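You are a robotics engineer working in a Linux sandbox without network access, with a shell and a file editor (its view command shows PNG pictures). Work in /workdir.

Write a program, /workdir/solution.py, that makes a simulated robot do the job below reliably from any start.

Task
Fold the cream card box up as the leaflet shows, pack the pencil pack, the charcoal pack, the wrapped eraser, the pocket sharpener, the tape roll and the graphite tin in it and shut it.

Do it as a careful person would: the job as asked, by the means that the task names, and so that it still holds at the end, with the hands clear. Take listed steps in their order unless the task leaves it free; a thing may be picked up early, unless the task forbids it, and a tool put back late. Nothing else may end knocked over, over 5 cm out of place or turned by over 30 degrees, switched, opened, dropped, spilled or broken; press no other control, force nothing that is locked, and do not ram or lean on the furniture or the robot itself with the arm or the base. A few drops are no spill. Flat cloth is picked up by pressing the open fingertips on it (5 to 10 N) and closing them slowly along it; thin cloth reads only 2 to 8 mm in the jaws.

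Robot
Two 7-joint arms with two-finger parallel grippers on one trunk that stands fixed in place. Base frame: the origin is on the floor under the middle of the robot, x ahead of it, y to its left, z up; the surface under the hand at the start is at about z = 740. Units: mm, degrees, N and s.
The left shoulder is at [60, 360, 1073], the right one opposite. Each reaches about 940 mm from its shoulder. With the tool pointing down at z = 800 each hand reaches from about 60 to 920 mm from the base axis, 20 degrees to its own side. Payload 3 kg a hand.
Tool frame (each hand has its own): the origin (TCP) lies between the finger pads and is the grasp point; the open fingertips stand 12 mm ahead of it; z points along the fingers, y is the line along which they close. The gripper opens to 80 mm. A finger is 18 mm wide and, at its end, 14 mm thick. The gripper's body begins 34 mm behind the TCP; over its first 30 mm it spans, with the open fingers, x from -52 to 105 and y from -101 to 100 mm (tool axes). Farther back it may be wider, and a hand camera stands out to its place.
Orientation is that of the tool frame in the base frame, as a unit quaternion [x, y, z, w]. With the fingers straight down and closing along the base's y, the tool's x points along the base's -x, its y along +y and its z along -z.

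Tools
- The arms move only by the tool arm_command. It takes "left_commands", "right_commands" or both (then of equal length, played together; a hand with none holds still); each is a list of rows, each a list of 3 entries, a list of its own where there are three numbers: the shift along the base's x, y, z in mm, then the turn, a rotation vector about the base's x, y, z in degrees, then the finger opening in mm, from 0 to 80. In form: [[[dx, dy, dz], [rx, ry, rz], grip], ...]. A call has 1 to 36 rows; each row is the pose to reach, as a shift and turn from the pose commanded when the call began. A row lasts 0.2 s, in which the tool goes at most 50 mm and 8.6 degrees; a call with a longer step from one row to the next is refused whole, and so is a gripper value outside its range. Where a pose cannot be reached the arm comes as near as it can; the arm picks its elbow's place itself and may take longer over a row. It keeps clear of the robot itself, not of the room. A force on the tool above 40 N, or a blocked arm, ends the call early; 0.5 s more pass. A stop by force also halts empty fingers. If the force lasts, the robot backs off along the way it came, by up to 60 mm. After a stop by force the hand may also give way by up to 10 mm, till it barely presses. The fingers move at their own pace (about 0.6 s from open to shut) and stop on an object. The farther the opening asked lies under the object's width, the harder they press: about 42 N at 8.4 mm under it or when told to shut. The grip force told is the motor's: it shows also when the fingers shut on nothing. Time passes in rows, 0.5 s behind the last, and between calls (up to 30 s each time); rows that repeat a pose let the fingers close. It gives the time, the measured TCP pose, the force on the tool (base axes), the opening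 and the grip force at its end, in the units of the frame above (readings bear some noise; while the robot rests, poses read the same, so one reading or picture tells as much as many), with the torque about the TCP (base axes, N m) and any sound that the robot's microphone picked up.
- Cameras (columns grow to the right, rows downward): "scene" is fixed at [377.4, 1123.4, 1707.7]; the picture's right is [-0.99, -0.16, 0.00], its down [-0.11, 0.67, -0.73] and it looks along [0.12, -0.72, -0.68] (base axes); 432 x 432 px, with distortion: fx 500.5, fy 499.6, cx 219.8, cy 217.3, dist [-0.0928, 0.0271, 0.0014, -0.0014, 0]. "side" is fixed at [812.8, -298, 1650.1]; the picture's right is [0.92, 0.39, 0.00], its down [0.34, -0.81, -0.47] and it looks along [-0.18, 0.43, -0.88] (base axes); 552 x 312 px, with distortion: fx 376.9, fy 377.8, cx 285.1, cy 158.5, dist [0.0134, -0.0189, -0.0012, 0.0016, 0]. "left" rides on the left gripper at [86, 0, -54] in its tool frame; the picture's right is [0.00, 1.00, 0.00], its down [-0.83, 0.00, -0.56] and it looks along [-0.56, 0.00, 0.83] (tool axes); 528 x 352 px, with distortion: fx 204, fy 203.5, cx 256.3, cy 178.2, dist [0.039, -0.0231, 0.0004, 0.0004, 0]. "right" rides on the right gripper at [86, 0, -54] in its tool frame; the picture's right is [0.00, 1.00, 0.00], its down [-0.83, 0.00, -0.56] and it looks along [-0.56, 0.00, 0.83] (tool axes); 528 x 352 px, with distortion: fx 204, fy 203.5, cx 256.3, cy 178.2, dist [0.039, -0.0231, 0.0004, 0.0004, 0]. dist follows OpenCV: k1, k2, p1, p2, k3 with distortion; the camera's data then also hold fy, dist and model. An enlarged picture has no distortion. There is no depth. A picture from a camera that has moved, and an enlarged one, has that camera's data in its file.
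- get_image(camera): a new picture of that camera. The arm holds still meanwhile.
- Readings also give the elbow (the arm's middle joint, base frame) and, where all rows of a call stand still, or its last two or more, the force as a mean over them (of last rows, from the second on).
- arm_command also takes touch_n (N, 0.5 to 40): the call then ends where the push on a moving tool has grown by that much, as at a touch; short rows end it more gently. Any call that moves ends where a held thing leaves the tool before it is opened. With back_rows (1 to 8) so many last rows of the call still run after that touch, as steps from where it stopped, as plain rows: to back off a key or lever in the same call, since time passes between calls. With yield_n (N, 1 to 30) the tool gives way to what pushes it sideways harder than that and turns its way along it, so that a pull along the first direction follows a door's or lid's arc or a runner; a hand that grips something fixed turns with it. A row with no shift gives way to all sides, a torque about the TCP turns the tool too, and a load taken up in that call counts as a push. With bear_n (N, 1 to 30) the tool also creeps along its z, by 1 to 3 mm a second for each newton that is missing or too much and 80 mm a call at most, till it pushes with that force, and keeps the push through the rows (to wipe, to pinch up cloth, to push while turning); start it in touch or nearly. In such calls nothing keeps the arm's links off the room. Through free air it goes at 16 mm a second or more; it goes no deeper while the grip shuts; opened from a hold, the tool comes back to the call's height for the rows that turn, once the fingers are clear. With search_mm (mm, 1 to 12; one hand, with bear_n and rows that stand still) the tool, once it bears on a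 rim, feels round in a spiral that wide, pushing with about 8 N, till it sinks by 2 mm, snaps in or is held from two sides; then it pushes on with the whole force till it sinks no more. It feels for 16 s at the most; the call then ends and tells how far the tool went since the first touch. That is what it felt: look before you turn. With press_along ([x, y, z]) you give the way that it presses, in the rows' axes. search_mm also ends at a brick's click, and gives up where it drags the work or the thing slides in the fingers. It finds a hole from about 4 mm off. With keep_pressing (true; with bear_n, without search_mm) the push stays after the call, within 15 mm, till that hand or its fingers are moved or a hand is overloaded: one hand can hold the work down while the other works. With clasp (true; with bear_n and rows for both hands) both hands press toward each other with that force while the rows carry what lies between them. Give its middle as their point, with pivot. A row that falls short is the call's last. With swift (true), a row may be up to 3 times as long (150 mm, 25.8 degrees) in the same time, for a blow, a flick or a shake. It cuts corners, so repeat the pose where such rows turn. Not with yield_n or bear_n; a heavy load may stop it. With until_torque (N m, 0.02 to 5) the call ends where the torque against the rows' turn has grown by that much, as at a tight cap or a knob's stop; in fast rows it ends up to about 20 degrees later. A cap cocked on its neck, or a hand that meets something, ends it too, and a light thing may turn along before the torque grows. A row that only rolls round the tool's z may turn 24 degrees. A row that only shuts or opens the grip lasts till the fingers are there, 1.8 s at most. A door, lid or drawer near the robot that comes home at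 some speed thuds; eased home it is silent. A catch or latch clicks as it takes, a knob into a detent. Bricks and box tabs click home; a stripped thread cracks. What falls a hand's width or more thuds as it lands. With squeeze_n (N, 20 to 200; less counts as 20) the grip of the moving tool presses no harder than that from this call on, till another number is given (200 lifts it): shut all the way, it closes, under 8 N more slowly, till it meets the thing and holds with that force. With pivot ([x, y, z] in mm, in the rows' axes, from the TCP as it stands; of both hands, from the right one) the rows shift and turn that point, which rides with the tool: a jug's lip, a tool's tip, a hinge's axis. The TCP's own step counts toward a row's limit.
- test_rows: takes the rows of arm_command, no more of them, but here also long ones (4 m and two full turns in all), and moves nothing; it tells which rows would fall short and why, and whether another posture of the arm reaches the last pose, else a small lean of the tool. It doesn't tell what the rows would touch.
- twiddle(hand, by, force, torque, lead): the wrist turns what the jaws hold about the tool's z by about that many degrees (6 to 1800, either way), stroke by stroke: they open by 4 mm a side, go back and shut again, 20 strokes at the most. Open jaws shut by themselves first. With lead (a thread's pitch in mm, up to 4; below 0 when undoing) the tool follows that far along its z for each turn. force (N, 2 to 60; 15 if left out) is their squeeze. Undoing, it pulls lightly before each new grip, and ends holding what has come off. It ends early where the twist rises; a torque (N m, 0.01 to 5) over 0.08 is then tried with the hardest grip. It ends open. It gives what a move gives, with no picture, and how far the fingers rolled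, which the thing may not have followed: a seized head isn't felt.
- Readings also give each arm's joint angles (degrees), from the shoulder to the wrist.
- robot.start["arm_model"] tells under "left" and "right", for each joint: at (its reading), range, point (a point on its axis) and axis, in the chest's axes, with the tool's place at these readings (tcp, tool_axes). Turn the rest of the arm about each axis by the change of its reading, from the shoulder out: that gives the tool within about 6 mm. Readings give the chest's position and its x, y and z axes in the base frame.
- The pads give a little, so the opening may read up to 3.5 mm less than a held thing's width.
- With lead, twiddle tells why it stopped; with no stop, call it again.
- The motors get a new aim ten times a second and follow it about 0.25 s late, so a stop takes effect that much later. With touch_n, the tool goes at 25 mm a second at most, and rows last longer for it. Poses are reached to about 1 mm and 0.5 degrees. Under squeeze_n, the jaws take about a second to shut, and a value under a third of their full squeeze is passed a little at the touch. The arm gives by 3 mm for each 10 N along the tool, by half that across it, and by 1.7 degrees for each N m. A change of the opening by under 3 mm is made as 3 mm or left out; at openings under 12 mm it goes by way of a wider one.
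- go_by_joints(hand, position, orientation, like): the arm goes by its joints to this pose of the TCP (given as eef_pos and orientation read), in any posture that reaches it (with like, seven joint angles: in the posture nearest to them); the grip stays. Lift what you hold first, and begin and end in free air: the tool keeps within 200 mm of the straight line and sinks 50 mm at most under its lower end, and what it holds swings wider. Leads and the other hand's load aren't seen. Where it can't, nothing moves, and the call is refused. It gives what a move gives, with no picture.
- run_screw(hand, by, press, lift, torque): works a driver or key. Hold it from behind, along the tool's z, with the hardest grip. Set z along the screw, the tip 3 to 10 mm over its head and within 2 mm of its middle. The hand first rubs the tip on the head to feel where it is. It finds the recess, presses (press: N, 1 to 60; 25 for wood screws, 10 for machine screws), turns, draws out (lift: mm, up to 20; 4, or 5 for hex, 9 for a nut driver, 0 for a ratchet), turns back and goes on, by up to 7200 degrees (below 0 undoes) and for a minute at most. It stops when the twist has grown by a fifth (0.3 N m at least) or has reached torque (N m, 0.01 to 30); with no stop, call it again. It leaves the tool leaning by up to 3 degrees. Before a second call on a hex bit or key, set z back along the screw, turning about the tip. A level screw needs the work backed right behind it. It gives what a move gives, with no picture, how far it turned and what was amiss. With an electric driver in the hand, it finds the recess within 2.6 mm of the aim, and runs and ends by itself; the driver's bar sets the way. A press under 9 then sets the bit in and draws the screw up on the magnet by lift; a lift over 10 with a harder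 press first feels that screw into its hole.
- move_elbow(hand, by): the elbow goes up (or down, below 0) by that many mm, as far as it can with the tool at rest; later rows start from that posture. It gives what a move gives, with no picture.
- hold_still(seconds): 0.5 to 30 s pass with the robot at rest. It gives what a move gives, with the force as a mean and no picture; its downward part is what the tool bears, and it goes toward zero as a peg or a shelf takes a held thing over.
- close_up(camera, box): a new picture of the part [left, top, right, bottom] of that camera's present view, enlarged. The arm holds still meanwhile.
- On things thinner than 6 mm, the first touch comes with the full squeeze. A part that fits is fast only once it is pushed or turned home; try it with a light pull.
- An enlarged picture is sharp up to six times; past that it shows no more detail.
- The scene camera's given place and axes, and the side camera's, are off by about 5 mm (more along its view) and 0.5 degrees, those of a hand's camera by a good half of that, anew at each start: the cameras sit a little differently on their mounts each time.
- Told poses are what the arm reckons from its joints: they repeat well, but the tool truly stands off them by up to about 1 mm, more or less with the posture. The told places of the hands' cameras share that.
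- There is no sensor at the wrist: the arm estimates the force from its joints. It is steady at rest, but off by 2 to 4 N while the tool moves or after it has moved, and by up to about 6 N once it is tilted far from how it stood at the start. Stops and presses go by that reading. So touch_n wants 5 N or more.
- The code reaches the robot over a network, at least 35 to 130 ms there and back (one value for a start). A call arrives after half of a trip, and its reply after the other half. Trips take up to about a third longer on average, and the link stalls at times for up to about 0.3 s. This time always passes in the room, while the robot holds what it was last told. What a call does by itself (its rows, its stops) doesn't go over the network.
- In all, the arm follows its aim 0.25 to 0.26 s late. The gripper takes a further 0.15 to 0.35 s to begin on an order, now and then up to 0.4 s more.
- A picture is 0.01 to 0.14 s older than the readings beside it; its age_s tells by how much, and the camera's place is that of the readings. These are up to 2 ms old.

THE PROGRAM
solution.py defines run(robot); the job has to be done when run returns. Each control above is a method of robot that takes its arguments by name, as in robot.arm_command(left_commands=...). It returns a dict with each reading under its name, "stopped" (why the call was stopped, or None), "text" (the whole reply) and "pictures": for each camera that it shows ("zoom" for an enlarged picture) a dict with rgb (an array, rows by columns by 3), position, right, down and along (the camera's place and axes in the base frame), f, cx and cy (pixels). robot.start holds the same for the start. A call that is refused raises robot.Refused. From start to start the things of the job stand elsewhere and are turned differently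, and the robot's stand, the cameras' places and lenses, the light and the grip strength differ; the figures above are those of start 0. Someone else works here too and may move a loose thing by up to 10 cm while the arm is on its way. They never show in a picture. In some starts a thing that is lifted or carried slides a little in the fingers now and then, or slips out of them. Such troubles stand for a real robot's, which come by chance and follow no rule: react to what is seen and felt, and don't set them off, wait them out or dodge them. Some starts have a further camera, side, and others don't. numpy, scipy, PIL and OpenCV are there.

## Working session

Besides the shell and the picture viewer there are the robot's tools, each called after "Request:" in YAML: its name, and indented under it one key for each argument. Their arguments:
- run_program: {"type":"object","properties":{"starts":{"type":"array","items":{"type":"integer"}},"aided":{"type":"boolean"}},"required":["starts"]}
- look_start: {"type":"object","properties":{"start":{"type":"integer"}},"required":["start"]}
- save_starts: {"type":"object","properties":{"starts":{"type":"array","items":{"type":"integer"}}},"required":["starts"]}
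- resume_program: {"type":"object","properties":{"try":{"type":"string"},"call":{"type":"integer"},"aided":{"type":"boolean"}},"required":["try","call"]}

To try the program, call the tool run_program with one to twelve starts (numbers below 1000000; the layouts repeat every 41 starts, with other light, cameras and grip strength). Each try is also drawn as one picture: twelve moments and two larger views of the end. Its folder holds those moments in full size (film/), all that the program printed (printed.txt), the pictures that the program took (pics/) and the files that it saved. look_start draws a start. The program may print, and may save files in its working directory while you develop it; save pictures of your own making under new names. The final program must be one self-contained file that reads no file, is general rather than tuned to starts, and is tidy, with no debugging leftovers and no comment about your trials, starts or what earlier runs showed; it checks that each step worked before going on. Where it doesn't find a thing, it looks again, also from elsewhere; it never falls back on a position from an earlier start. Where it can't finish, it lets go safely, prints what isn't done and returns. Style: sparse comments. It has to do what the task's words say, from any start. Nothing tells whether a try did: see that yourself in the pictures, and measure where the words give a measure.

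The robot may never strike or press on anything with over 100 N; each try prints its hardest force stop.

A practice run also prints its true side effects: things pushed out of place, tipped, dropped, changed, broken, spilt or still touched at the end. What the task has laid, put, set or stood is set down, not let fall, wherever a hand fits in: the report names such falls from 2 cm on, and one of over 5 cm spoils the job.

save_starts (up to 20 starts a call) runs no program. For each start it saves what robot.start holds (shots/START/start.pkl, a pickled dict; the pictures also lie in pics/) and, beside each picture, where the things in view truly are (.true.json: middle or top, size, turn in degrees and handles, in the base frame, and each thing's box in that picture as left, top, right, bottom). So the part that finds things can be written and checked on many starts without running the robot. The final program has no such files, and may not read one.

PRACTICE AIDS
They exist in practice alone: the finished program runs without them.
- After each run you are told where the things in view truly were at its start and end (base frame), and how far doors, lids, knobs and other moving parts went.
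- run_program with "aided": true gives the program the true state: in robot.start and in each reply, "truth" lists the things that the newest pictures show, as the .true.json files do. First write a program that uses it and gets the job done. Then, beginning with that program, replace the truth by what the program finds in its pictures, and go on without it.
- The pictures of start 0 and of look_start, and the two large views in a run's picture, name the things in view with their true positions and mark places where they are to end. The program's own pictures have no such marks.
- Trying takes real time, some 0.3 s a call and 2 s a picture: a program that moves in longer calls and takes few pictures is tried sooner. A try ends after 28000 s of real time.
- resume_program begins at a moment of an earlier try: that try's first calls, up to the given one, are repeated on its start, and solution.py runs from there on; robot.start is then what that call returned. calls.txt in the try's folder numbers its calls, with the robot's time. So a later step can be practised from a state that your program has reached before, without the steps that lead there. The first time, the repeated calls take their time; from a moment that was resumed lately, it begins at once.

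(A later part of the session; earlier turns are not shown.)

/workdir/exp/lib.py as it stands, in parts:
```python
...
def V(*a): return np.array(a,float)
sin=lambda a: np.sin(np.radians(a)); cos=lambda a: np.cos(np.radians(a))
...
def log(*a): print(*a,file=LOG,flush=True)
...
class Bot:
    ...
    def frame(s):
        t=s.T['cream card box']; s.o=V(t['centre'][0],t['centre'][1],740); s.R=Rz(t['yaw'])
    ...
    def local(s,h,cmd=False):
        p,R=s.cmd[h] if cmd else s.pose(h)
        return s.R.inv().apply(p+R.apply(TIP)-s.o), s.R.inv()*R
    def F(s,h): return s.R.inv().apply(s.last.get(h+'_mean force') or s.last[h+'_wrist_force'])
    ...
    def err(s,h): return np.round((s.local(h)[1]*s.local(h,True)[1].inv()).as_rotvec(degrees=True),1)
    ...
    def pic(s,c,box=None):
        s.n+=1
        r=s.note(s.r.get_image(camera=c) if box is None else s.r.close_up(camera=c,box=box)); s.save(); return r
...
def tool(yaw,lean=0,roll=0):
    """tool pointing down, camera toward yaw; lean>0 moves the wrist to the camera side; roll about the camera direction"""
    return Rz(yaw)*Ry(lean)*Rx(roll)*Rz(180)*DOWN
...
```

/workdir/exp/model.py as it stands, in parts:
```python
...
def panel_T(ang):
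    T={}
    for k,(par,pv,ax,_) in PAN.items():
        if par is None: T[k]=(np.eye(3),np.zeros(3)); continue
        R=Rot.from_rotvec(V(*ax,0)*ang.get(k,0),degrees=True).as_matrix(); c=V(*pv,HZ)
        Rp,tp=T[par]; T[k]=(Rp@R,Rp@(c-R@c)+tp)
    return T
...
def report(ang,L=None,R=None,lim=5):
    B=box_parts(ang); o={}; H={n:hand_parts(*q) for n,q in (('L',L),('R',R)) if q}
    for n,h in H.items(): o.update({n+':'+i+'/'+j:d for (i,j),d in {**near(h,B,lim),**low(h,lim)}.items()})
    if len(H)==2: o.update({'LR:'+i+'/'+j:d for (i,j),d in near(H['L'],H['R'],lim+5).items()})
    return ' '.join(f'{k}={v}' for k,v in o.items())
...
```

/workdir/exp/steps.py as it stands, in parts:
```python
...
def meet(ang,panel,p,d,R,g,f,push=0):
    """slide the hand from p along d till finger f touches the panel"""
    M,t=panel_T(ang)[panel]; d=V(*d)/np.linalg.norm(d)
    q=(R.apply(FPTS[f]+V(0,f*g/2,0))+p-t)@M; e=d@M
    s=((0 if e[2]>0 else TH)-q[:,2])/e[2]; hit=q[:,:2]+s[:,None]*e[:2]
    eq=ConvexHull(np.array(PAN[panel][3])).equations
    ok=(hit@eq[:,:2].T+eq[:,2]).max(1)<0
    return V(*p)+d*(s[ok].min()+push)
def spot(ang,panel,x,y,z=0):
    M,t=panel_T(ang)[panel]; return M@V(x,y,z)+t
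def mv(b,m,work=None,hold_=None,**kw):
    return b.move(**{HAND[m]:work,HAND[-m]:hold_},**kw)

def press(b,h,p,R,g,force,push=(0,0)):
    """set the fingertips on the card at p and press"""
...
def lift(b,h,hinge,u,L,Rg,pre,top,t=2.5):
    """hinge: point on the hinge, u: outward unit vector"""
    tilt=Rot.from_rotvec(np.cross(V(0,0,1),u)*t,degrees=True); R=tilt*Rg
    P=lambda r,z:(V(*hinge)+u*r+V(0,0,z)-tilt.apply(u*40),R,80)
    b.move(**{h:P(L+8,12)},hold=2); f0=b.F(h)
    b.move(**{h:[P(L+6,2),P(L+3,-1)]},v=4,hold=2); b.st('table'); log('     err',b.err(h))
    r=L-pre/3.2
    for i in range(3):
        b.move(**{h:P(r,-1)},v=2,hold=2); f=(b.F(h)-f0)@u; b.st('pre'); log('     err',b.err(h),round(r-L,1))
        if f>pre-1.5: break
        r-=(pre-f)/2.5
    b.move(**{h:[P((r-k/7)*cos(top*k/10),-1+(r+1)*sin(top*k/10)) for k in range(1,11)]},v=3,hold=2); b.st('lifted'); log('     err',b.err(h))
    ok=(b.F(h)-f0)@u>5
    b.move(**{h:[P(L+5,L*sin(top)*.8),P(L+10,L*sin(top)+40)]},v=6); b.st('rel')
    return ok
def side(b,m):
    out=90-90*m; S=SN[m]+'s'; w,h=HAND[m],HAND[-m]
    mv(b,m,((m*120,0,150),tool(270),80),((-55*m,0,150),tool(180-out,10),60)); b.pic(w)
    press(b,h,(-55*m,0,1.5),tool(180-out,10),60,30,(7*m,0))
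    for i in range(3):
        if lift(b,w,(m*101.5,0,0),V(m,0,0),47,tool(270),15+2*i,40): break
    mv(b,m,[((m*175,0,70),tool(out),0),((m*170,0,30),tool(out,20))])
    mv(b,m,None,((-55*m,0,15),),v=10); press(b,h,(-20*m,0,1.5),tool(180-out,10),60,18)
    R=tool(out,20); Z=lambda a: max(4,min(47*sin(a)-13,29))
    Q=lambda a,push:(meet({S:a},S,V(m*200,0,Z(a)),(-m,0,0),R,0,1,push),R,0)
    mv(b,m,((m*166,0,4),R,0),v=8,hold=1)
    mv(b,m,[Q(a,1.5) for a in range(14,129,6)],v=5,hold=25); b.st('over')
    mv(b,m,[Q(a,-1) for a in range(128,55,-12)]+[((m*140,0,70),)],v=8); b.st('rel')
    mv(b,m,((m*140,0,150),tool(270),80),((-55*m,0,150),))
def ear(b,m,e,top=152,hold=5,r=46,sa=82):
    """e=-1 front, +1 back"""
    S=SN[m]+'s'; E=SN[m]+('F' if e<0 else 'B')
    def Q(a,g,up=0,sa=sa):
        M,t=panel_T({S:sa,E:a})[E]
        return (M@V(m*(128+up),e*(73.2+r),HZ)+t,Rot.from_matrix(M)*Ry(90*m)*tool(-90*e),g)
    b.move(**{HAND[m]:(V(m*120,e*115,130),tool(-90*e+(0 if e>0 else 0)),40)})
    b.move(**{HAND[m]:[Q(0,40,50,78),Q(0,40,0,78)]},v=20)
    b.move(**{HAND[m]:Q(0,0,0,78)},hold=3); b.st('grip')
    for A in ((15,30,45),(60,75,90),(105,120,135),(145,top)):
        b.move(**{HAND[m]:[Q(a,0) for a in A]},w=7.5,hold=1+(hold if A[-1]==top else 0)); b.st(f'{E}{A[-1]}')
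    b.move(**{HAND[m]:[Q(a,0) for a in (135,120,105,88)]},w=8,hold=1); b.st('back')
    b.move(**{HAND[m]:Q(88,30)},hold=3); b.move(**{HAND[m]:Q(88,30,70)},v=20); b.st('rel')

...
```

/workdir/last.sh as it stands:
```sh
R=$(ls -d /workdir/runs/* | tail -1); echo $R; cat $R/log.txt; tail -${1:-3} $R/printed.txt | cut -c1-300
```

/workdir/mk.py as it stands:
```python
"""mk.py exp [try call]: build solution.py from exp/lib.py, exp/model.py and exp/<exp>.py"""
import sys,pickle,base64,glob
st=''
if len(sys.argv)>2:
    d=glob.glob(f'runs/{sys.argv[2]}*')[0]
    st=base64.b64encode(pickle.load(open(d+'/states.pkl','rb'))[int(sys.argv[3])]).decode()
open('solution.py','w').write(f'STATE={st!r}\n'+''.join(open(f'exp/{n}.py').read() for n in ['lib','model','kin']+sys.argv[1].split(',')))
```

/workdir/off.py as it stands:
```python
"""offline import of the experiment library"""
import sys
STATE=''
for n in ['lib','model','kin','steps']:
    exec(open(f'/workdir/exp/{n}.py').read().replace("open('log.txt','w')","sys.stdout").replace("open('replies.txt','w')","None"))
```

Request:
resume_program:
  try: "031_start2"
  call: 142
  aided: true

```text
start 2: the program crashed; ended at 326 s after 26 calls; force stops 1, the hardest at 46 N; side effects: set box inner is still touched; set box right back ear is still touched; set box left back ear is still touched; picture: runs/032_start2/film.png
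truly, at the start (base frame, mm): cream card box middle [540.0, 159.0, 741.0], turned -94.0 degrees; pencil pack middle [459.0, -186.0, 753.0], turned 105.0 degrees; cream card box inside top [542.0, 159.0, 743.0], turned -94.0 degrees; charcoal pack middle [521.0, -179.0, 753.0], turned 105.0 degrees; wrapped eraser middle [590.0, -200.0, 753.0], turned 105.0 degrees; pocket sharpener middle [565.0, -108.0, 755.0], turned 105.0 degrees; tape roll middle [652.0, -184.0, 754.0], turned 105.0 degrees; graphite tin middle [627.0, -91.0, 754.0], turned 105.0 degrees; cream card box back wall middle [640.0, 152.0, 741.0], turned to -0.0 degrees (shut 90.0, open 0.0); goods tray middle [551.0, -161.0, 746.0], turned 105.0 degrees; cream card box lid middle [735.0, 147.0, 741.0], turned to 0.0 degrees (shut 90.0, open 0.0); cream card box left back ear middle [647.0, 277.0, 741.0], turned to 0.0 degrees (shut 90.0, open 0.0); cream card box right back ear middle [632.0, 28.0, 741.0], turned to 0.0 degrees (shut 90.0, open 0.0); cream card box left side middle [548.0, 284.0, 741.0], turned to 0.0 degrees (shut 90.0, open 0.0); cream card box right side middle [532.0, 34.0, 741.0], turned to 0.0 degrees (shut 90.0, open 0.0); cream card box left lid wing middle [745.0, 261.0, 741.0], turned to 0.0 degrees (shut 90.0, open 0.0)
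truly, at the end (base frame, mm): cream card box middle [582.0, 252.0, 741.0], turned -14.0 degrees; pencil pack middle [459.0, -186.0, 753.0], turned 105.0 degrees; cream card box inside top [583.0, 253.0, 743.0], turned -14.0 degrees; charcoal pack middle [521.0, -179.0, 753.0], turned 105.0 degrees; wrapped eraser middle [590.0, -200.0, 753.0], turned 105.0 degrees; pocket sharpener middle [565.0, -108.0, 755.0], turned 105.0 degrees; tape roll middle [652.0, -184.0, 754.0], turned 105.0 degrees; graphite tin middle [627.0, -91.0, 754.0], turned 105.0 degrees; cream card box back wall middle [607.0, 349.0, 742.0], turned to 0.0 degrees (shut 90.0, open 0.0); cream card box right front ear middle [657.0, 180.0, 770.0], turned to 138.3 degrees (shut 90.0, open 0.0); cream card box wall top middle [566.0, 189.0, 789.0], turned to 54.6 degrees (shut 90.0, open 0.0); cream card box inner wall middle [573.0, 214.0, 796.0], turned to 10.6 degrees (shut 90.0, open 0.0); cream card box front wall middle [565.0, 182.0, 765.0], turned to 101.2 degrees (shut 90.0, open 0.0); cream card box right back ear middle [683.0, 307.0, 772.0], turned to 78.6 degrees (shut 90.0, open 0.0); cream card box left back ear middle [520.0, 348.0, 772.0], turned to 79.2 degrees (shut 90.0, open 0.0); cream card box right side middle [688.0, 225.0, 764.0], turned to 71.6 degrees (shut 90.0, open 0.0)
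truly, parts that move: cream card box back wall turns from 90 (shut) to 0 (open) degrees: -0 at the start, -0 to 0.1 on the way, 0 at the end; cream card box lid turns from 90 (shut) to 0 (open) degrees: 0 at the start, 0 to 0 on the way, -0 at the end; cream card box left back ear turns from 90 (shut) to 0 (open) degrees: 0 at the start, 0 to 81.4 on the way, 79.2 at the end; cream card box right back ear turns from 90 (shut) to 0 (open) degrees: 0 at the start, 0 to 81.2 on the way, 78.6 at the end; cream card box left side turns from 90 (shut) to 0 (open) degrees: 0 at the start, 0 to 77.2 on the way, 77.2 at the end; cream card box right side turns from 90 (shut) to 0 (open) degrees: 0 at the start, 0 to 71.7 on the way, 71.6 at the end; cream card box left lid wing turns from 90 (shut) to 0 (open) degrees: 0 at the start, 0 to 0.2 on the way, 0.2 at the end; cream card box inner wall turns from 90 (shut) to 0 (open) degrees: 0 at the start, 0 to 13.9 on the way, 10.6 at the end
Traceback (most recent call last):
  File "solution.py", line 318, in run
    b.move(right=[q for a,q in P[i:i+2]],v=5,hold=1); a=P[i:i+2][-1][0]; b.st(f"{a['fw']}/{a['wt']*2:.0f}")
    ~~~~~~^^^^^^^^^^^^^^^^^^^^^^^^^^^^^^^^^^^^^^^^^^
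  File "solution.py", line 90, in move
    if s.strict and not kw.get('touch_n'): s.st('halt'); s.q(); s.pic('scene'); raise SystemError('halt')
                                                                                ^^^^^^^^^^^^^^^^^^^^^^^^^
SystemError: halt
```

```bash
cd /workdir && sh last.sh
```

```text
/workdir/runs/032_start2
     q [-30, 23, 33, 129, -15, 34, -91] [246, 414, 1336] [25, 38, 21, 100, -17, 43, -111] [278, -224, 1275]
146 z16        L[-0.4 66.2 16.5][-0.  -1.1  1.4] R[  -0.1 -144.6  106.3][ 0.2  0.8 -1.3] box[0. 0. 2.]-0/0 LB=81.4 RB=81.1 iw=0.5 wt=4.1 fw=19.5 Ls=71.9 Rs=70.8
147 z12        L[-0.2 66.4 12.6][ 0.3 -0.4  2. ] R[  -0.1 -144.6  106.3][ 0.2  0.8 -1.3] box[0. 0. 2.]-0/0 LB=81.4 RB=81.1 iw=0.5 wt=4.1 fw=19.5 Ls=71.9 Rs=70.8
148 z8         L[-0.3 66.3  9.1][ 0.5 -1.1  4.1] R[  -0.1 -144.6  106.3][ 0.2  0.8 -1.3] box[0. 0. 1.]-0/0 LB=81.4 RB=81.1 iw=0.5 wt=4.1 fw=19.5 Ls=71.8 Rs=70.8
149 z4         L[ 1.  66.7  9.1][-0.5 -1.8 11.6] R[  -0.2 -144.7  106.4][ 0.2  0.8 -1.3] box[0. 0. 1.]-0/0 RB=80.9 LB=81.0 iw=0.5 wt=4.1 fw=19.5 Rs=69.6 Ls=73.1
150 z0         L[ 2.5 67.2  9. ][-0.1 -0.8 18.7] R[  -0.3 -144.7  106.5][ 0.2  0.8 -1.3] box[0. 0. 1.]-0/0 RB=80.5 LB=80.4 iw=0.5 wt=4.1 fw=19.5 Rs=68.4
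151 z-4        L[ 4.  67.3  8.7][ 1.5 -1.1 26.6] R[  -0.4 -144.8  106.6][ 0.3  0.8 -1.3] box[0. 0. 1.]-0/0 RB=80.4 LB=80.0 iw=0.5 wt=4.1 fw=19.5 Rs=67.0
152 z-7        L[ 5.1 67.8  8.5][ 0.5 -0.3 33.2] R[  -0.3 -144.5  107. ][ 0.3  0.4 -1.4] box[ 0.3 -1.   1. ]-0/0 RB=80.3 LB=80.0 iw=0.5 wt=4.1 fw=19.5 Rs=66.2
155 low        L[ 5.2 67.8  8.5][ 1.1  0.6 31.9] R[  53.9 -220.1   15.1][ 0.7  1.1 -0.4] box[ 0.3 -1.   1. ]-0/0 RB=80.2 LB=79.8 iw=0.5 wt=4.1 Rs=66.2 Ls=77.2
     q [-22, 36, 23, 125, -25, 23, -85] [301, 421, 1285] [21, 44, 16, 103, -20, 35, -116] [310, -238, 1244]
156 24/14      L[ 5.2 67.9  8.5][ 0.7  0.5 32.9] R[  53.9 -202.1   37.6][-0.5 -0.8 -2. ] box[ 0.3 -1.   2. ]-0/0 iw=0.7 RB=80.2 LB=79.7 wt=4.8 fw=25.2 Rs=66.2
157 36/14      L[ 5.2 67.9  8.5][-0.2  0.7 32.6] R[  53.8 -189.9   55.1][ 0.8 -1.8 -0.2] box[ 0.3 -1.   1. ]-0/0 iw=3.5 RB=80.1 LB=79.7 wt=7.9 fw=34.3 RF=81.2 Rs=66.2
158 48/14      L[ 5.2 67.9  8.5][ 0.6  0.9 32.7] R[  54.2 -175.    69. ][-0.4 -2.8  0.1] box[ 0.3 -1.   1. ]-0/0 iw=5.8 RB=80.1 LB=79.6 wt=10.5 RF=81.2 fw=43.3 Rs=66.2
159 60/14      L[ 5.1 68.   8.5][ 0.7  0.8 33.1] R[  53.9 -156.6   79.8][-0.1 -3.   2.2] box[0. 0. 1.]-0/0 iw=8.6 RB=80.1 LB=79.6 wt=13.5 RF=81.2 fw=52.5 Rs=66.2
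160 72/14      L[ 5.1 68.   8.5][ 0.3  0.8 32.5] R[  54.1 -136.6   84.2][ 1.3 -1.9  1.9] box[0. 0. 1.]-0/0 iw=8.1 wt=12.7 RB=80.0 LB=79.5 RF=81.2 fw=65.9 Rs=66.2
161 84/14      L[ 5.1 68.   8.5][ 0.5  0.8 32.4] R[  53.7 -116.3   87.4][ 0.6 -2.4  1.6] box[0. 0. 1.]-0/0 iw=7.4 wt=12.2 RF=84.8 RB=80.0 LB=79.5 fw=79.5 Rs=66.2
162 90/20      L[ 5.1 68.   8.5][ 0.9  1.  33. ] R[  53.9 -101.1   85.3][ 2.  -2.8  3.3] box[0. 0. 1.]-0/0 iw=6.5 wt=11.2 RF=93.9 RB=80.0 LB=79.4 fw=90.5 Rs=66.2
163 90/40      L[ 5.  68.1  8.5][ 0.7  1.  33.1] R[ 53.5 -89.9  80.3][-0.1 -4.1  4.3] box[0. 0. 1.]1/0 iw=9.7 wt=15.4 RF=103.0 RB=80.0 LB=79.4 fw=95.1 Rs=66.4
164 90/60      L[ 4.8 68.1  8.5][ 0.4  0.8 32.6] R[ 53.7 -79.1  71.5][-0.  -1.1  4.6] box[0. 0. 1.]1/0 RF=111.1 iw=13.0 wt=26.6 fw=97.4 RB=79.9 LB=79.4 Rs=66.5
165 90/80      L[ 3.7 68.1  8.8][-2.7 -0.5 33.7] R[ 53.8 -68.2  60.7][-0.9 -5.3  5.1] box[0. 0. 1.]1/0 RF=127.4 wt=42.9 iw=13.1 fw=100.5 RB=79.9 LB=79.3 Rs=67.4
166 90/100     L[ 1.8 68.8  8.4][-8.9  1.4 34.1] R[ 54.5 -63.4  53.9][ -3.  -10.2  13. ] box[1.  0.3 1. ]1/0 RF=136.9 wt=49.0 iw=13.9 fw=102.3 RB=78.8 LB=79.0 Rs=70.6
   >> stopped in row 4 (left hand): the force on the tool passed its limit at 46 N (the readings are from after the stop); the commanded pose is now the measured one
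167 halt       L[ 2.3 69.7  8.9][ 0.4 -0.1  3.2] R[ 55.4 -59.6  53.1][ 0.4 -2.5  4.3] box[1.4 2.4 1. ]1/0 RF=138.6 wt=54.6 iw=10.6 fw=101.4 RB=78.4 LB=79.1 Rs=71.7
     q [-22, 36, 23, 125, -25, 24, -84] [300, 421, 1286] [29, 59, 20, 71, -18, 46, -115] [317, -183, 1168]
    if s.strict and not kw.get('touch_n'): s.st('halt'); s.q(); s.pic('scene'); raise SystemError('halt')
                                                                                ^^^^^^^^^^^^^^^^^^^^^^^^^
SystemError: halt
```

```bash
cd /workdir
grep -h -E "over|rel " runs/02[2-5]*/log.txt | cut -c1-190; echo; cat runs/020*/log.txt | tail -22 | cut -c1-170; grep -n "" runs/025*/calls.txt | sed -n 15,26p | cut -c1-120
```

```text
  8 rel        L[-111.3   -0.4   24.4][1.2 1.1 0.1] R[54.9  0.4  3.5][ 7.3 -6.8 21.9] box[-0.1  1.   1. ]0/0 Ls=13.1
 14 over       L[-89.8   0.3  25.6][-1.9  0.1  4.5] R[19.9  0.5  3.6][ 3.7 -3.3 17.9] box[-0.1  1.   1. ]0/0 Ls=129.6
 15 rel        L[-140.    -1.2   69.4][ 0.4  0.  -0.5] R[19.9  0.6  3.6][ 3.2 -2.4 16.8] box[-0.1  1.   1. ]0/0 Ls=74.9
 24 rel        L[-55.3   1.    4.2][-1.9 -7.6 32.7] R[112.4  -0.4  24.7][-1.   0.5 -0.4] box[-0.1  1.   1. ]1/0 Ls=74.9
 30 over       L[-19.4   0.7   4.2][-0.9 -8.  30.9] R[90.  -0.3 23.5][-0.7  0.9  0.1] box[-0.1  2.   1. ]1/0 Ls=74.9
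 31 rel        L[-19.4   0.8   4.2][-0.9 -7.4 30.4] R[140.    0.1  69.7][ 0.5 -0.6 -2.2] box[-0.1  2.   1. ]1/0 Ls=74.9
 44 rel        L[-104.2  -42.5   81.8][0.9 1.  0.7] R[42.3  2.6  2.1][ 3.3  1.9 10.7] box[43.1 29.1  1. ]-16/0 LF=18.1 fw=0.3 wt=1.3 Ls=75.0 Rs=0.2 iw=1.3
 52 rel        L[-104.1   41.8   81.6][ 0.5  0.6 -0.3] R[41.8  2.3  2.1][ 2.3  2.  10.1] box[43.1 29.1  1. ]-16/0 Ls=75.0 wt=0.7 LF=18.1 Rs=0.2 iw=1.3
 12 rel        L[-118.5   -0.9   71.4][1.4 0.7 1.1] R[57.7  0.6  3.6][ 3.2 -1.  24.2] box[2.  0.1 1. ]0/0 Ls=12.6
 21 over       L[-90.8   0.3  25.4][-2.6 -0.   3.5] R[20.9  0.1  3.6][ 1.5 -0.2 15.1] box[2.9 1.2 1. ]0/0 Ls=124.1
 22 rel        L[-140.3   -0.6   70. ][ 0.2  1.5 -0.2] R[20.9  0.1  3.6][ 1.7  0.  15. ] box[2.9 1.2 1. ]0/0 Ls=71.6
 35 rel        L[-57.   -0.4   4.4][-4.  -0.7 23.9] R[119.1  -0.4  72.4][-0.6 -0.5 -0.8] box[-3.1  0.8  1. ]1/0 Ls=71.5 Rs=1.1
 41 rel        L[-57.6   0.1   4.4][-5.4 -0.4 24.3] R[118.6  -0.5  71.8][-1.4  0.  -2.6] box[-4.1  0.7  1. ]1/0 Ls=71.5 Rs=11.4
 49 over       L[-21.2  -0.    4.3][-2.5 -0.9 15.8] R[90.1  0.4 26.1][3.3 0.9 3.9] box[-3.1  0.8  1. ]1/0 Rs=123.0 Ls=71.4
 50 rel        L[-21.2  -0.    4.3][-2.6 -1.  16.1] R[140.8  -0.3  70.3][-0.2 -0.7 -1.6] box[-3.1  0.8  1. ]1/0 Rs=70.8 Ls=71.4
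 67 rel        L[-69.5  74.4 103.2][ 0.6  1.7 -0.5] R[62.1 -0.4  2.1][ 1.6 -0.2 11.6] box[ 0.1 -1.   1. ]0/0 Rs=70.8 LB=81.5 Ls=71.7
 78 rel        L[-69.  -75.2 103.1][ 1.7  0.2 -0.9] R[62.8 -0.2  2.1][ 1.5  1.7 10.5] box[0. 0. 1.]0/0 Rs=70.8 LF=81.4 Ls=71.9
 94 rel        L[-59.5   0.5   3.5][ 5.3 -0.  15.1] R[ 69.8  74.3 103.8][-0.4 -0.4  0.5] box[-5.1  1.7  1. ]-2/0 Ls=83.1 LF=77.3 LB=81.4 RB=82.5 Rs=71.0
 93 rel        L[-106.    -0.    28.3][0.  0.  2.4] R[ 69.4  75.  103.2][-0.4  0.3 -1.5] box[0.9 1.1 2. ]0/0 Ls=79.7 LB=81.5 LF=81.3 RB=81.6 Rs=71.0
104 rel        L[-106.4   -0.3   28.2][-0.2  1.1  0.5] R[ 69.6 -74.8 103.1][ 0.1  0.9 -1. ] box[0. 0. 2.]0/0 Ls=79.7 LB=81.5 RF=81.7 LF=81.3 Rs=71.1

 15 a60        L[-131.9    0.3   27.9][-4.8  1.5 -0. ] R[19.2  0.4  3.6][ 3.  -3.8 21.1] box[-1.1  1.9  1. ]0/0 Ls=60.1
 16   rel      L[-150.4   -0.5    7.2][0.9 1.3 0.4] R[19.2  0.5  3.7][ 2.8 -3.6 21. ] box[-1.1  1.9  1. ]0/0 Ls=28.6
 17 a75        L[-119.2   -0.7   28.5][-4.7  0.7  0.1] R[19.2  0.5  3.6][ 2.8 -3.5 21.1] box[-1.1  1.9  1. ]0/0 Ls=77.3
 18   rel      L[-144.1   -0.6   17.5][0.6 1.6 0.8] R[19.1  0.6  3.7][ 2.7 -3.3 20.9] box[-1.1  1.9  1. ]0/0 Ls=40.5
 19 a90        L[-111.7   -0.    29. ][-5.3  0.2  0.9] R[19.2  0.9  3.6][ 2.7 -3.2 20.9] box[-1.1  1.9  1. ]0/0 Ls=91.5
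 20  +5s       L[-111.4   -0.1   28.9][-4.8  0.2  0.9] R[19.3  0.9  3.6][ 2.7 -3.1 20.9] box[-1.1  1.9  1. ]0/0 Ls=92.1
 21   rel      L[-135.6   -0.6   25.7][0.7 1.3 0.9] R[19.2  1.   3.6][ 2.4 -2.9 20.7] box[-1.1  1.9  1. ]0/0 Ls=54.7
 22 a90        L[-110.6   -0.5   28.9][-4.9  1.1  0.5] R[19.2  1.   3.6][ 2.5 -2.9 20.7] box[-1.1  1.9  1. ]0/0 Ls=94.0
 23  +5s       L[-110.5   -0.5   28.9][-4.9  1.1  0.6] R[19.2  1.1  3.6][ 2.5 -2.8 20.7] box[-1.1  1.9  1. ]0/0 Ls=94.1
 24   rel      L[-135.3   -0.5   25.5][1.1 1.4 0.9] R[19.2  1.1  3.6][ 2.2 -2.6 20.6] box[-1.1  1.9  1. ]0/0 Ls=55.2
 25 a100       L[-105.     0.3   29. ][-4.2  1.1  1.2] R[19.2  1.1  3.6][ 2.2 -2.6 20.7] box[-1.1  1.9  1. ]0/0 Ls=103.9
 26   rel      L[-128.2   -0.6   29.5][0.2 1.3 0.1] R[19.2  1.2  3.6][ 2.2 -2.5 20.6] box[-1.1  1.9  1. ]0/0 Ls=65.1
 27 a110       L[-99.5   0.2  30.1][-4.6  0.9  1.7] R[19.2  1.2  3.6][ 2.1 -2.4 20.6] box[-1.2  2.9  1. ]0/0 Ls=112.8
 28   rel      L[-119.9   -0.6   29.1][ 0.1  0.8 -0.2] R[19.1  1.2  3.6][ 2.1 -2.4 20.6] box[-1.2  2.9  1. ]0/0 Ls=76.5
 29 a120       L[-94.2   0.2  28.1][-4.2  2.   1.2] R[19.2  1.2  3.6][ 2.2 -2.5 20.6] box[-1.2  2.9  1. ]0/0 Ls=122.5
 30  +5s       L[-94.1   0.2  28.1][-4.1  1.9  1.3] R[19.2  1.3  3.6][ 2.2 -2.4 20.6] box[-1.2  2.9  1. ]0/0 Ls=122.6
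 31   rel      L[-114.9   -0.6   28.6][0.7 1.5 1.2] R[19.1  1.3  3.6][ 2.1 -2.3 20.6] box[-1.2  2.9  1. ]0/0 Ls=86.0
 32 a130       L[-88.7   0.1  24.1][0.1 2.6 4. ] R[19.1  1.3  3.6][ 1.8 -2.2 20.5] box[-1.2  2.9  1. ]0/0 Ls=133.5
 33   rel      L[-109.9   -0.5   29. ][0.7 0.8 1.1] R[19.1  1.3  3.6][ 1.9 -2.2 20.5] box[-1.2  2.9  1. ]0/0 Ls=95.6
 34 a140       L[-87.7  -0.1  20.9][-2.3 -0.1 13.4] R[19.1  1.4  3.6][ 1.5 -1.7 20.1] box[-1.2  2.9  1. ]0/0 Ls=139.0 LF=-8.7 LB=-8.7
 35   rel      L[-103.7   -0.7   29. ][-0.7  1.2  1.2] R[19.1  1.4  3.6][ 1.9 -2.1 20.5] box[-1.2  2.9  1. ]0/0 Ls=106.6 LF=-1.0 LB=-1.0
 36   rel      L[-103.8   -0.7   29. ][-0.6  1.2  1.3] R[19.   1.4  3.6][ 1.8 -2.  20.4] box[-1.2  2.9  1. ]0/0 Ls=106.6 LF=-1.0 LB=-1.0
15:15 29.9 s arm_command
16:16 31.9 s arm_command
17:17 33.1 s arm_command
18:18 34.3 s arm_command
19:19 35.9 s arm_command
20:20 43.7 s arm_command
21:21 46.5 s arm_command
22:22 50.1 s arm_command
23:23 53.1 s arm_command
24:24 56.1 s arm_command
25:25 56.1 s get_image
26:26 58.0 s arm_command
```

```bash
cd /workdir && python3 - <<'E'
s=open('exp/steps.py').read()
a=s.index("    mv(b,m,[Q(a,1.5) for a in range(14,129,6)]"); e=s.index("def ear(")
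s=s[:a]+'''    def O(a,push):
        ang={S:a}; n=panel_T(ang)[S][0][:,2]
        return (meet(ang,S,spot(ang,S,m*138,0)+R.apply(V(-9,0,0))*-1-25*n,n,R,0,1,push),R,0)
    mv(b,m,[Q(a,1.5) for a in range(14,105,6)]+[O(a,1.5) for a in (110,118,126,132)],v=5,hold=1); b.st('over')
    f0=b.F(w)
    for a in (138,144,149,153,TOP,TOP):
        lag=b.local(w,True)[0]-b.local(w)[0]
        mv(b,m,(O(a,0)[0]+lag,),v=3,hold=1); b.st(f'o{a}')
        if np.linalg.norm(b.F(w))>30: break
    mv(b,m,(None,),hold=20); b.st('held')
    mv(b,m,[O(a,-1) for a in (145,130,115,105)]+[Q(a,-1) for a in (95,85,72)]+[((m*140,0,70),)],v=8); b.st('rel')
    mv(b,m,((m*140,0,150),tool(270),80),((-55*m,0,150),))
TOP=155
'''+s[e:]
open('exp/steps.py','w').write(s)
E
cat > exp/e5.py <<'E'
def run(robot):
    b=Bot(robot); b.frame()
    side(b,-1); b.frame()
    side(b,1); b.frame()
    b.pic('left'); b.pic('right'); b.pic('scene'); b.st('end')
E
python3 mk.py steps,e5; python3 -c "
from off import *
m=-1;S='Ls';R=tool(180,20)
for a in (110,126,140,155):
    ang={S:a}; n=panel_T(ang)[S][0][:,2]
    p=meet(ang,S,spot(ang,S,m*138,0)+R.apply(V(9,0,0))-25*n,n,R,0,1,0); print(a,p,report(ang,(p,R,0),(V(20,0,4),tool(0,10),60)))
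"
```

```text
110 [-98.7   0.   33. ] L:f+/Ls=0.0 L:f-/Ls=0.0 R:f+/base=-0.2 R:f-/base=-0.2 R:f+/table=2.4 R:f-/table=2.4
126 [-89.6   0.   28.5] L:f+/Ls=0.0 L:f-/Ls=0.0 R:f+/base=-0.2 R:f-/base=-0.2 R:f+/table=2.4 R:f-/table=2.4
140 [-82.8   0.   22.7] L:f+/Ls=0.0 L:f-/Ls=0.0 R:f+/base=-0.2 R:f-/base=-0.2 R:f+/table=2.4 R:f-/table=2.4
155 [-77.4   0.   14.8] L:f+/Ls=0.0 L:f-/Ls=0.0 R:f+/base=-0.2 R:f-/base=-0.2 R:f+/table=2.4 R:f-/table=2.4
```

Request:
run_program:
  starts: [2]
  aided: true

```text
start 2: the program crashed; ended at 38 s after 22 calls; force stops 1, the hardest at 40 N; side effects: set box is still touched; picture: runs/033_start2/film.png
truly, at the start (base frame, mm): cream card box middle [540.0, 159.0, 741.0], turned -94.0 degrees; pencil pack middle [459.0, -186.0, 753.0], turned 105.0 degrees; cream card box inside top [542.0, 159.0, 743.0], turned -94.0 degrees; charcoal pack middle [521.0, -179.0, 753.0], turned 105.0 degrees; wrapped eraser middle [590.0, -200.0, 753.0], turned 105.0 degrees; pocket sharpener middle [565.0, -108.0, 755.0], turned 105.0 degrees; tape roll middle [652.0, -184.0, 754.0], turned 105.0 degrees; graphite tin middle [627.0, -91.0, 754.0], turned 105.0 degrees; cream card box back wall middle [640.0, 152.0, 741.0], turned to -0.0 degrees (shut 90.0, open 0.0); goods tray middle [551.0, -161.0, 746.0], turned 105.0 degrees; cream card box lid middle [735.0, 147.0, 741.0], turned to 0.0 degrees (shut 90.0, open 0.0); cream card box left back ear middle [647.0, 277.0, 741.0], turned to 0.0 degrees (shut 90.0, open 0.0); cream card box right back ear middle [632.0, 28.0, 741.0], turned to 0.0 degrees (shut 90.0, open 0.0); cream card box left side middle [548.0, 284.0, 741.0], turned to 0.0 degrees (shut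 90.0, open 0.0); cream card box right side middle [532.0, 34.0, 741.0], turned to 0.0 degrees (shut 90.0, open 0.0); cream card box left lid wing middle [745.0, 261.0, 741.0], turned to 0.0 degrees (shut 90.0, open 0.0)
truly, at the end (base frame, mm): cream card box middle [540.0, 158.0, 741.0], turned -94.0 degrees; pencil pack middle [459.0, -186.0, 753.0], turned 105.0 degrees; cream card box inside top [541.0, 158.0, 743.0], turned -94.0 degrees; charcoal pack middle [521.0, -179.0, 753.0], turned 105.0 degrees; wrapped eraser middle [590.0, -200.0, 753.0], turned 105.0 degrees; pocket sharpener middle [565.0, -108.0, 755.0], turned 105.0 degrees; tape roll middle [652.0, -184.0, 754.0], turned 105.0 degrees; graphite tin middle [627.0, -91.0, 754.0], turned 105.0 degrees; cream card box left side middle [548.0, 282.0, 748.0], turned to 15.7 degrees (shut 90.0, open 0.0); cream card box back wall middle [640.0, 152.0, 741.0], turned to -0.0 degrees (shut 90.0, open 0.0); cream card box left back ear middle [647.0, 276.0, 748.0], turned to 0.0 degrees (shut 90.0, open 0.0); cream card box right side middle [532.0, 33.0, 742.0], turned to 0.0 degrees (shut 90.0, open 0.0); cream card box front wall middle [440.0, 165.0, 742.0], turned to 0.0 degrees (shut 90.0, open 0.0); cream card box left front ear middle [445.0, 289.0, 748.0], turned to 0.0 degrees (shut 90.0, open 0.0); cream card box wall top middle [413.0, 166.0, 742.0], turned to -0.0 degrees (shut 90.0, open 0.0); cream card box right back ear middle [631.0, 27.0, 742.0], turned to 0.0 degrees (shut 90.0, open 0.0)
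truly, parts that move: cream card box back wall turns from 90 (shut) to 0 (open) degrees: -0 at the start, -0 to -0 on the way, -0 at the end; cream card box lid turns from 90 (shut) to 0 (open) degrees: 0 at the start, 0 to 0 on the way, 0 at the end; cream card box left back ear turns from 90 (shut) to 0 (open) degrees: 0 at the start, 0 to 0 on the way, 0 at the end; cream card box right back ear turns from 90 (shut) to 0 (open) degrees: 0 at the start, 0 to 0 on the way, 0 at the end; cream card box left side turns from 90 (shut) to 0 (open) degrees: 0 at the start, 0 to 37.2 on the way, 15.7 at the end; cream card box right side turns from 90 (shut) to 0 (open) degrees: 0 at the start, 0 to 0 on the way, 0 at the end; cream card box left lid wing turns from 90 (shut) to 0 (open) degrees: 0 at the start, 0 to 0 on the way, 0 at the end; cream card box left front ear turns from 90 (shut) to 0 (open) degrees: -0 at the start, -0 to -0 on the way, 0 at the end
Traceback (most recent call last):
  File "solution.py", line 319, in run
    side(b,-1); b.frame()
    ~~~~^^^^^^
  File "solution.py", line 248, in side
    mv(b,m,[Q(a,1.5) for a in range(14,105,6)]+[O(a,1.5) for a in (110,118,126,132)],v=5,hold=1); b.st('over')
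    ~~^^^^^^^^^^^^^^^^^^^^^^^^^^^^^^^^^^^^^^^^^^^^^^^^^^^^^^^^^^^^^^^^^^^^^^^^^^^^^^^^^^^^^^^^^^
  File "solution.py", line 208, in mv
    return b.move(**{HAND[m]:work,HAND[-m]:hold_},**kw)
           ~~~~~~^^^^^^^^^^^^^^^^^^^^^^^^^^^^^^^^^^^^^^
  File "solution.py", line 90, in move
    if s.strict and not kw.get('touch_n'): s.st('halt'); s.q(); s.pic('scene'); raise SystemError('halt')
                                                                                ^^^^^^^^^^^^^^^^^^^^^^^^^
SystemError: halt
```

```bash
cd /workdir && sh last.sh | grep -v "   err"
```

```text
/workdir/runs/033_start2
  6 press      L[-120.    -0.9  150.3][0.5 0.4 0.4] R[54.5  0.2  3.4][ 7.7 -2.9 27.8] box[-0.1  1.   1. ]0/0 
  8 table      L[-112.3   -0.1    2.3][-3.6  0.6  3.8] R[54.4  0.3  3.5][ 7.3 -2.6 27.6] box[-0.1  1.   1. ]0/0 
  9 pre        L[-108.5    0.1    2. ][-12.7  -0.5   4.8] R[54.4  0.3  3.5][ 7.5 -2.5 27.6] box[-0.1  1.   1. ]0/0 
 10 pre        L[-108.5    0.2    1.9][-12.6  -0.3   4.7] R[54.4  0.3  3.5][ 7.5 -2.5 27.7] box[-0.1  1.   1. ]0/0 
 11 pre        L[-108.4    0.3    1.9][-16.2  -0.4   5. ] R[54.5  0.3  3.5][ 7.8 -2.6 27.8] box[-0.1  1.   1. ]0/0 
 12 lifted     L[-99.4   0.7  30.2][-17.2  -1.9   6.9] R[54.7  0.4  3.5][ 8.4 -2.5 27.9] box[-0.1  1.   1. ]0/0 Ls=37.2
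 13 rel        L[-118.5    0.1   72.3][ 0.7  0.2 -0.7] R[54.6  0.4  3.5][ 7.6 -2.2 27.4] box[-0.1  1.   1. ]0/0 Ls=14.2
 19 press      L[-170.     0.1   30. ][0.8 0.7 0.5] R[19.9 -0.   3.7][ 1.  -0.1 15. ] box[0. 0. 1.]0/0 Ls=14.2
   >> stopped in row 4 (right hand): the force on the tool passed its limit at 40 N (the readings are from after the stop); the commanded pose is now the measured one
 21 halt       L[-154.3    0.3    4.5][ 0.3  0.9 -0.4] R[20.2  0.4  3.9][0.1 0.7 0.6] box[1.  0.1 2. ]0/0 Ls=15.7
     q [-32, 34, 31, 135, 9, 18, -108] [283, 449, 1295] [30, 50, 16, 97, -11, 27, -36] [302, -192, 1214]
    if s.strict and not kw.get('touch_n'): s.st('halt'); s.q(); s.pic('scene'); raise SystemError('halt')
                                                                                ^^^^^^^^^^^^^^^^^^^^^^^^^
SystemError: halt
```

```bash
cd /workdir && python3 - <<'E'
s=open('exp/steps.py').read()
s=s.replace("15+2*i,40): break","15+2*i,46): break")
s=s.replace("for k in range(1,11)]},v=3,hold=2)","for k in range(1,11)]},v=4,hold=8)")
s=s.replace("""    mv(b,m,None,((-55*m,0,15),),v=10); press(b,h,(-20*m,0,1.5),tool(180-out,10),60,18)
""","")
s=s.replace("Z=lambda a: max(4,min(47*sin(a)-13,29))","Z=lambda a: max(4,min(47*sin(a)-np.interp(a,(45,70),(10,14)),29))")
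s=s.replace("[Q(a,1.5) for a in range(14,105,6)]+","[Q(a,np.interp(a,(17,40),(0,1.5))) for a in range(17,105,6)]+")
s=s.replace("b.st('pre'); log('     err',b.err(h),round(r-L,1))","b.st('pre')").replace("; log('     err',b.err(h))","")
open('exp/steps.py','w').write(s)
E
python3 mk.py steps,e5
```

```text
(no output)
```

Request:
run_program:
  starts: [2]
  aided: true

```text
start 2: the program ran to its end; ended at 109 s after 51 calls; force stops 0; side effects: none; picture: runs/034_start2/film.png
truly, at the start (base frame, mm): cream card box middle [540.0, 159.0, 741.0], turned -94.0 degrees; pencil pack middle [459.0, -186.0, 753.0], turned 105.0 degrees; cream card box inside top [542.0, 159.0, 743.0], turned -94.0 degrees; charcoal pack middle [521.0, -179.0, 753.0], turned 105.0 degrees; wrapped eraser middle [590.0, -200.0, 753.0], turned 105.0 degrees; pocket sharpener middle [565.0, -108.0, 755.0], turned 105.0 degrees; tape roll middle [652.0, -184.0, 754.0], turned 105.0 degrees; graphite tin middle [627.0, -91.0, 754.0], turned 105.0 degrees; cream card box back wall middle [640.0, 152.0, 741.0], turned to -0.0 degrees (shut 90.0, open 0.0); goods tray middle [551.0, -161.0, 746.0], turned 105.0 degrees; cream card box lid middle [735.0, 147.0, 741.0], turned to 0.0 degrees (shut 90.0, open 0.0); cream card box left back ear middle [647.0, 277.0, 741.0], turned to 0.0 degrees (shut 90.0, open 0.0); cream card box right back ear middle [632.0, 28.0, 741.0], turned to 0.0 degrees (shut 90.0, open 0.0); cream card box left side middle [548.0, 284.0, 741.0], turned to 0.0 degrees (shut 90.0, open 0.0); cream card box right side middle [532.0, 34.0, 741.0], turned to 0.0 degrees (shut 90.0, open 0.0); cream card box left lid wing middle [745.0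, 261.0, 741.0], turned to 0.0 degrees (shut 90.0, open 0.0)
truly, at the end (base frame, mm): cream card box middle [540.0, 159.0, 741.0], turned -93.0 degrees; pencil pack middle [459.0, -186.0, 753.0], turned 105.0 degrees; cream card box inside top [541.0, 158.0, 743.0], turned -93.0 degrees; charcoal pack middle [521.0, -179.0, 753.0], turned 105.0 degrees; wrapped eraser middle [590.0, -200.0, 753.0], turned 105.0 degrees; pocket sharpener middle [565.0, -108.0, 755.0], turned 105.0 degrees; tape roll middle [652.0, -184.0, 754.0], turned 105.0 degrees; graphite tin middle [627.0, -91.0, 754.0], turned 105.0 degrees; cream card box left side middle [546.0, 259.0, 765.0], turned to 93.0 degrees (shut 90.0, open 0.0); cream card box right side middle [534.0, 58.0, 765.0], turned to 92.5 degrees (shut 90.0, open 0.0); cream card box right back ear middle [627.0, 37.0, 766.0], turned to -35.4 degrees (shut 90.0, open 0.0); cream card box right front ear middle [436.0, 47.0, 766.0], turned to -34.8 degrees (shut 90.0, open 0.0); cream card box left back ear middle [641.0, 269.0, 766.0], turned to -35.9 degrees (shut 90.0, open 0.0); cream card box left front ear middle [449.0, 281.0, 766.0], turned to -34.3 degrees (shut 90.0, open 0.0); cream card box back wall middle [640.0, 153.0, 742.0], turned to 0.0 degrees (shut 90.0, open 0.0); cream card box front wall middle [439.0, 165.0, 742.0], turned to 0.0 degrees (shut 90.0, open 0.0)
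truly, parts that move: cream card box back wall turns from 90 (shut) to 0 (open) degrees: -0 at the start, -0 to -0 on the way, 0 at the end; cream card box lid turns from 90 (shut) to 0 (open) degrees: 0 at the start, 0 to 0 on the way, 0 at the end; cream card box left back ear turns from 90 (shut) to 0 (open) degrees: 0 at the start, -65.4 to 0 on the way, -35.9 at the end; cream card box right back ear turns from 90 (shut) to 0 (open) degrees: 0 at the start, -64.7 to 0 on the way, -35.4 at the end; cream card box left side turns from 90 (shut) to 0 (open) degrees: 0 at the start, 0 to 157.1 on the way, 93 at the end; cream card box right side turns from 90 (shut) to 0 (open) degrees: 0 at the start, 0 to 156.8 on the way, 92.5 at the end; cream card box left lid wing turns from 90 (shut) to 0 (open) degrees: 0 at the start, 0 to 0 on the way, 0 at the end; cream card box left front ear turns from 90 (shut) to 0 (open) degrees: -0 at the start, -62.9 to -0 on the way, -34.3 at the end
```

```bash
cd /workdir && sh last.sh
```

```text
/workdir/runs/034_start2
  6 press      L[-120.    -0.9  150.3][0.8 0.7 0.6] R[55.5  0.7  3.4][ 6.5 -2.6 28.3] box[-0.1  1.   1. ]0/0 
  8 table      L[-111.7   -0.1    2.2][-3.4 -0.1  5. ] R[55.4  0.7  3.4][ 6.  -2.2 28.1] box[-0.1  1.   1. ]0/0 
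  9 pre        L[-108.6    0.     2.1][-13.2  -0.4   5.5] R[55.4  0.9  3.4][ 6.8 -2.5 28.3] box[-0.1  1.   1. ]0/0 
 10 pre        L[-108.6    0.     2.1][-13.2  -0.5   5.4] R[55.4  0.9  3.4][ 6.8 -2.4 28.3] box[-0.1  1.   1. ]0/0 
 11 pre        L[-108.5    0.1    2.1][-16.8  -0.3   5.7] R[55.4  0.9  3.4][ 7.  -2.4 28.5] box[-0.1  1.   1. ]0/0 
 12 lifted     L[-95.5   0.6  34.5][-15.4  -0.6   9.6] R[55.6  1.   3.4][ 7.1 -2.4 28.3] box[-0.1  1.   1. ]0/0 Ls=44.4
 13 rel        L[-118.6   -0.4   75.6][0.1 0.9 0.1] R[55.5  0.9  3.4][ 6.8 -2.4 28.4] box[-0.1  1.   1. ]0/0 Ls=20.1
 16 over       L[-86.3   0.4  26.2][-3.2  0.9  3.4] R[55.1  1.   3.4][ 5.7 -1.9 27.9] box[-1.1  0.9  1. ]0/0 Ls=133.9
 17 o138       L[-84.9   0.7  24.9][-5.   0.2  6.6] R[55.1  1.1  3.4][ 5.8 -1.8 27.9] box[-1.1  0.9  1. ]0/0 Ls=136.8 LB=-4.1 LF=-4.2
 18 o144       L[-82.4   0.7  22.1][-6.6  0.2 10. ] R[55.1  1.1  3.4][ 5.8 -1.7 27.7] box[-1.1  0.9  1. ]0/0 Ls=142.5 LB=-16.2 LF=-16.2
 19 o149       L[-80.5   0.7  19.7][-10.3   1.   13.5] R[55.1  1.1  3.4][ 5.7 -1.5 27.5] box[-1.1  0.9  1. ]0/0 Ls=147.4 LB=-28.5 LF=-28.5
 20 o153       L[-78.3   0.5  16.2][-10.    3.2  10.8] R[55.1  1.1  3.4][ 5.9 -1.8 28.2] box[-1.1  0.9  1. ]0/0 Ls=153.6 LB=-52.2 LF=-52.3
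 21 o155       L[-77.1   0.6  14.3][-9.   6.8  9.7] R[55.1  1.1  3.4][ 5.9 -1.9 28.2] box[-1.1  0.9  1. ]1/0 Ls=157.1 LB=-65.4 LF=-62.9
 22 o155       L[-77.1   0.5  14.3][-9.   6.7  9.8] R[55.1  1.   3.4][ 6.  -1.9 28.1] box[-1.1  0.9  1. ]1/0 Ls=157.1 LB=-65.4 LF=-62.9
 23 held       L[-77.1   0.4  14.3][-8.9  6.5  9.8] R[55.1  1.   3.4][ 6. -2. 28.] box[-1.1  0.9  1. ]1/0 Ls=157.1 LB=-65.4 LF=-62.9
 24 rel        L[-139.7   -0.3   69.5][ 1.1  0.4 -1.2] R[55.   1.   3.4][ 5.2 -1.5 27.4] box[-1.1  0.9  1. ]1/0 Ls=93.0 LB=-36.0 LF=-34.3
 31 press      L[-55.4   0.8   4.3][-5.5 -1.6 29.8] R[120.1  -0.6 149.8][-0.   0.7 -1. ] box[1.  0.1 1. ]0/0 Ls=93.0 LB=-36.0 LF=-34.3
 33 table      L[-55.3   0.8   4.3][-5.3 -1.4 29.7] R[112.4  -0.6   1.5][2.8 1.2 3. ] box[1.  0.1 1. ]0/0 Ls=93.0 LB=-36.0 LF=-34.3
 34 pre        L[-55.3   0.8   4.3][-5.6 -1.1 29.3] R[108.9  -0.2   1. ][14.4 -1.2  5.6] box[1.  0.1 1. ]0/0 Ls=93.0 LB=-36.0 LF=-34.3
 35 lifted     L[-55.6   0.9   4.3][-6.1 -0.9 29.1] R[95.6  0.7 33.3][14.3 -1.6  6.2] box[0. 0. 1.]0/0 Rs=43.6 Ls=93.0 LB=-36.0 LF=-34.3
 36 rel        L[-55.5   0.9   4.3][-5.8 -1.2 29.9] R[118.1  -0.4  76. ][-0.5  1.  -1. ] box[0. 0. 1.]0/0 Ls=93.0 Rs=19.2 LB=-36.0 LF=-34.3
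 39 over       L[-55.2   1.    4.3][-4.8 -0.9 29.6] R[86.7  0.4 26.3][3.7 2.8 2.7] box[1.  0.1 1. ]0/0 Rs=131.8 Ls=93.0 LB=-35.9 LF=-34.3
 40 o138       L[-55.3   1.    4.3][-5.2 -0.8 29.4] R[84.3  0.4 24.7][5.8 1.4 3.6] box[1.  0.1 1. ]0/0 Rs=136.3 Ls=93.0 RB=-3.2 RF=-3.2 LB=-35.9 LF=-34.3
 41 o144       L[-55.3   1.    4.3][-5.2 -0.6 29.3] R[82.   0.6 22. ][7.7 0.2 6.4] box[1.  0.1 1. ]0/0 Rs=141.6 Ls=93.0 RB=-14.0 RF=-14.0 LB=-35.9 LF=-34.3
 42 o149       L[-55.4   1.    4.3][-5.2 -0.5 29.2] R[80.   0.6 19.3][10.2  1.5 10.4] box[0.9 1.1 1. ]0/0 Rs=146.4 Ls=93.0 RB=-26.6 RF=-26.6 LB=-35.9 LF=-34.3
 43 o153       L[-55.4   1.    4.3][-5.3 -0.6 29.3] R[78.4  0.6 16.9][11.   1.2 10.1] box[0.9 1.1 1. ]0/0 Rs=151.1 Ls=93.0 RB=-43.5 RF=-43.5 LB=-35.9 LF=-34.3
 44 o155       L[-55.4   1.    4.3][-5.3 -0.8 29.3] R[76.9  0.4 13.5][8.5 3.2 7.8] box[0.9 1.1 1. ]0/0 Rs=156.8 Ls=93.0 RB=-64.6 RF=-63.6 LB=-35.9 LF=-34.3
 45 o155       L[-55.4   1.    4.3][-5.3 -0.8 29.4] R[76.9  0.4 13.7][7.7 4.  6.3] box[1.  0.1 1. ]0/0 Rs=156.6 Ls=93.0 RB=-64.7 RF=-63.7 LB=-35.9 LF=-34.3
 46 held       L[-55.4   1.    4.3][-5.3 -0.9 29.4] R[76.9  0.3 13.7][7.6 3.9 6.2] box[1.  0.1 1. ]0/0 Rs=156.6 Ls=93.0 RB=-64.7 RF=-63.7 LB=-35.9 LF=-34.3
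 47 rel        L[-55.2   1.    4.3][-5.  -0.9 28.7] R[140.   -0.9  69.5][ 0.4 -1.1 -0.4] box[1.  0.1 1. ]0/0 Ls=93.0 Rs=92.5 LB=-35.9 RB=-35.4 LF=-34.3 RF=-34.8
 51 end        L[-55.7   0.4 149.2][-0.1  1.2  1. ] R[139.1  -0.3 149.7][-0.7 -0.5 -1.5] box[0. 0. 1.]0/0 Ls=93.0 Rs=92.5 RB=-35.4 RF=-34.8 LB=-35.9 LF=-34.3
```

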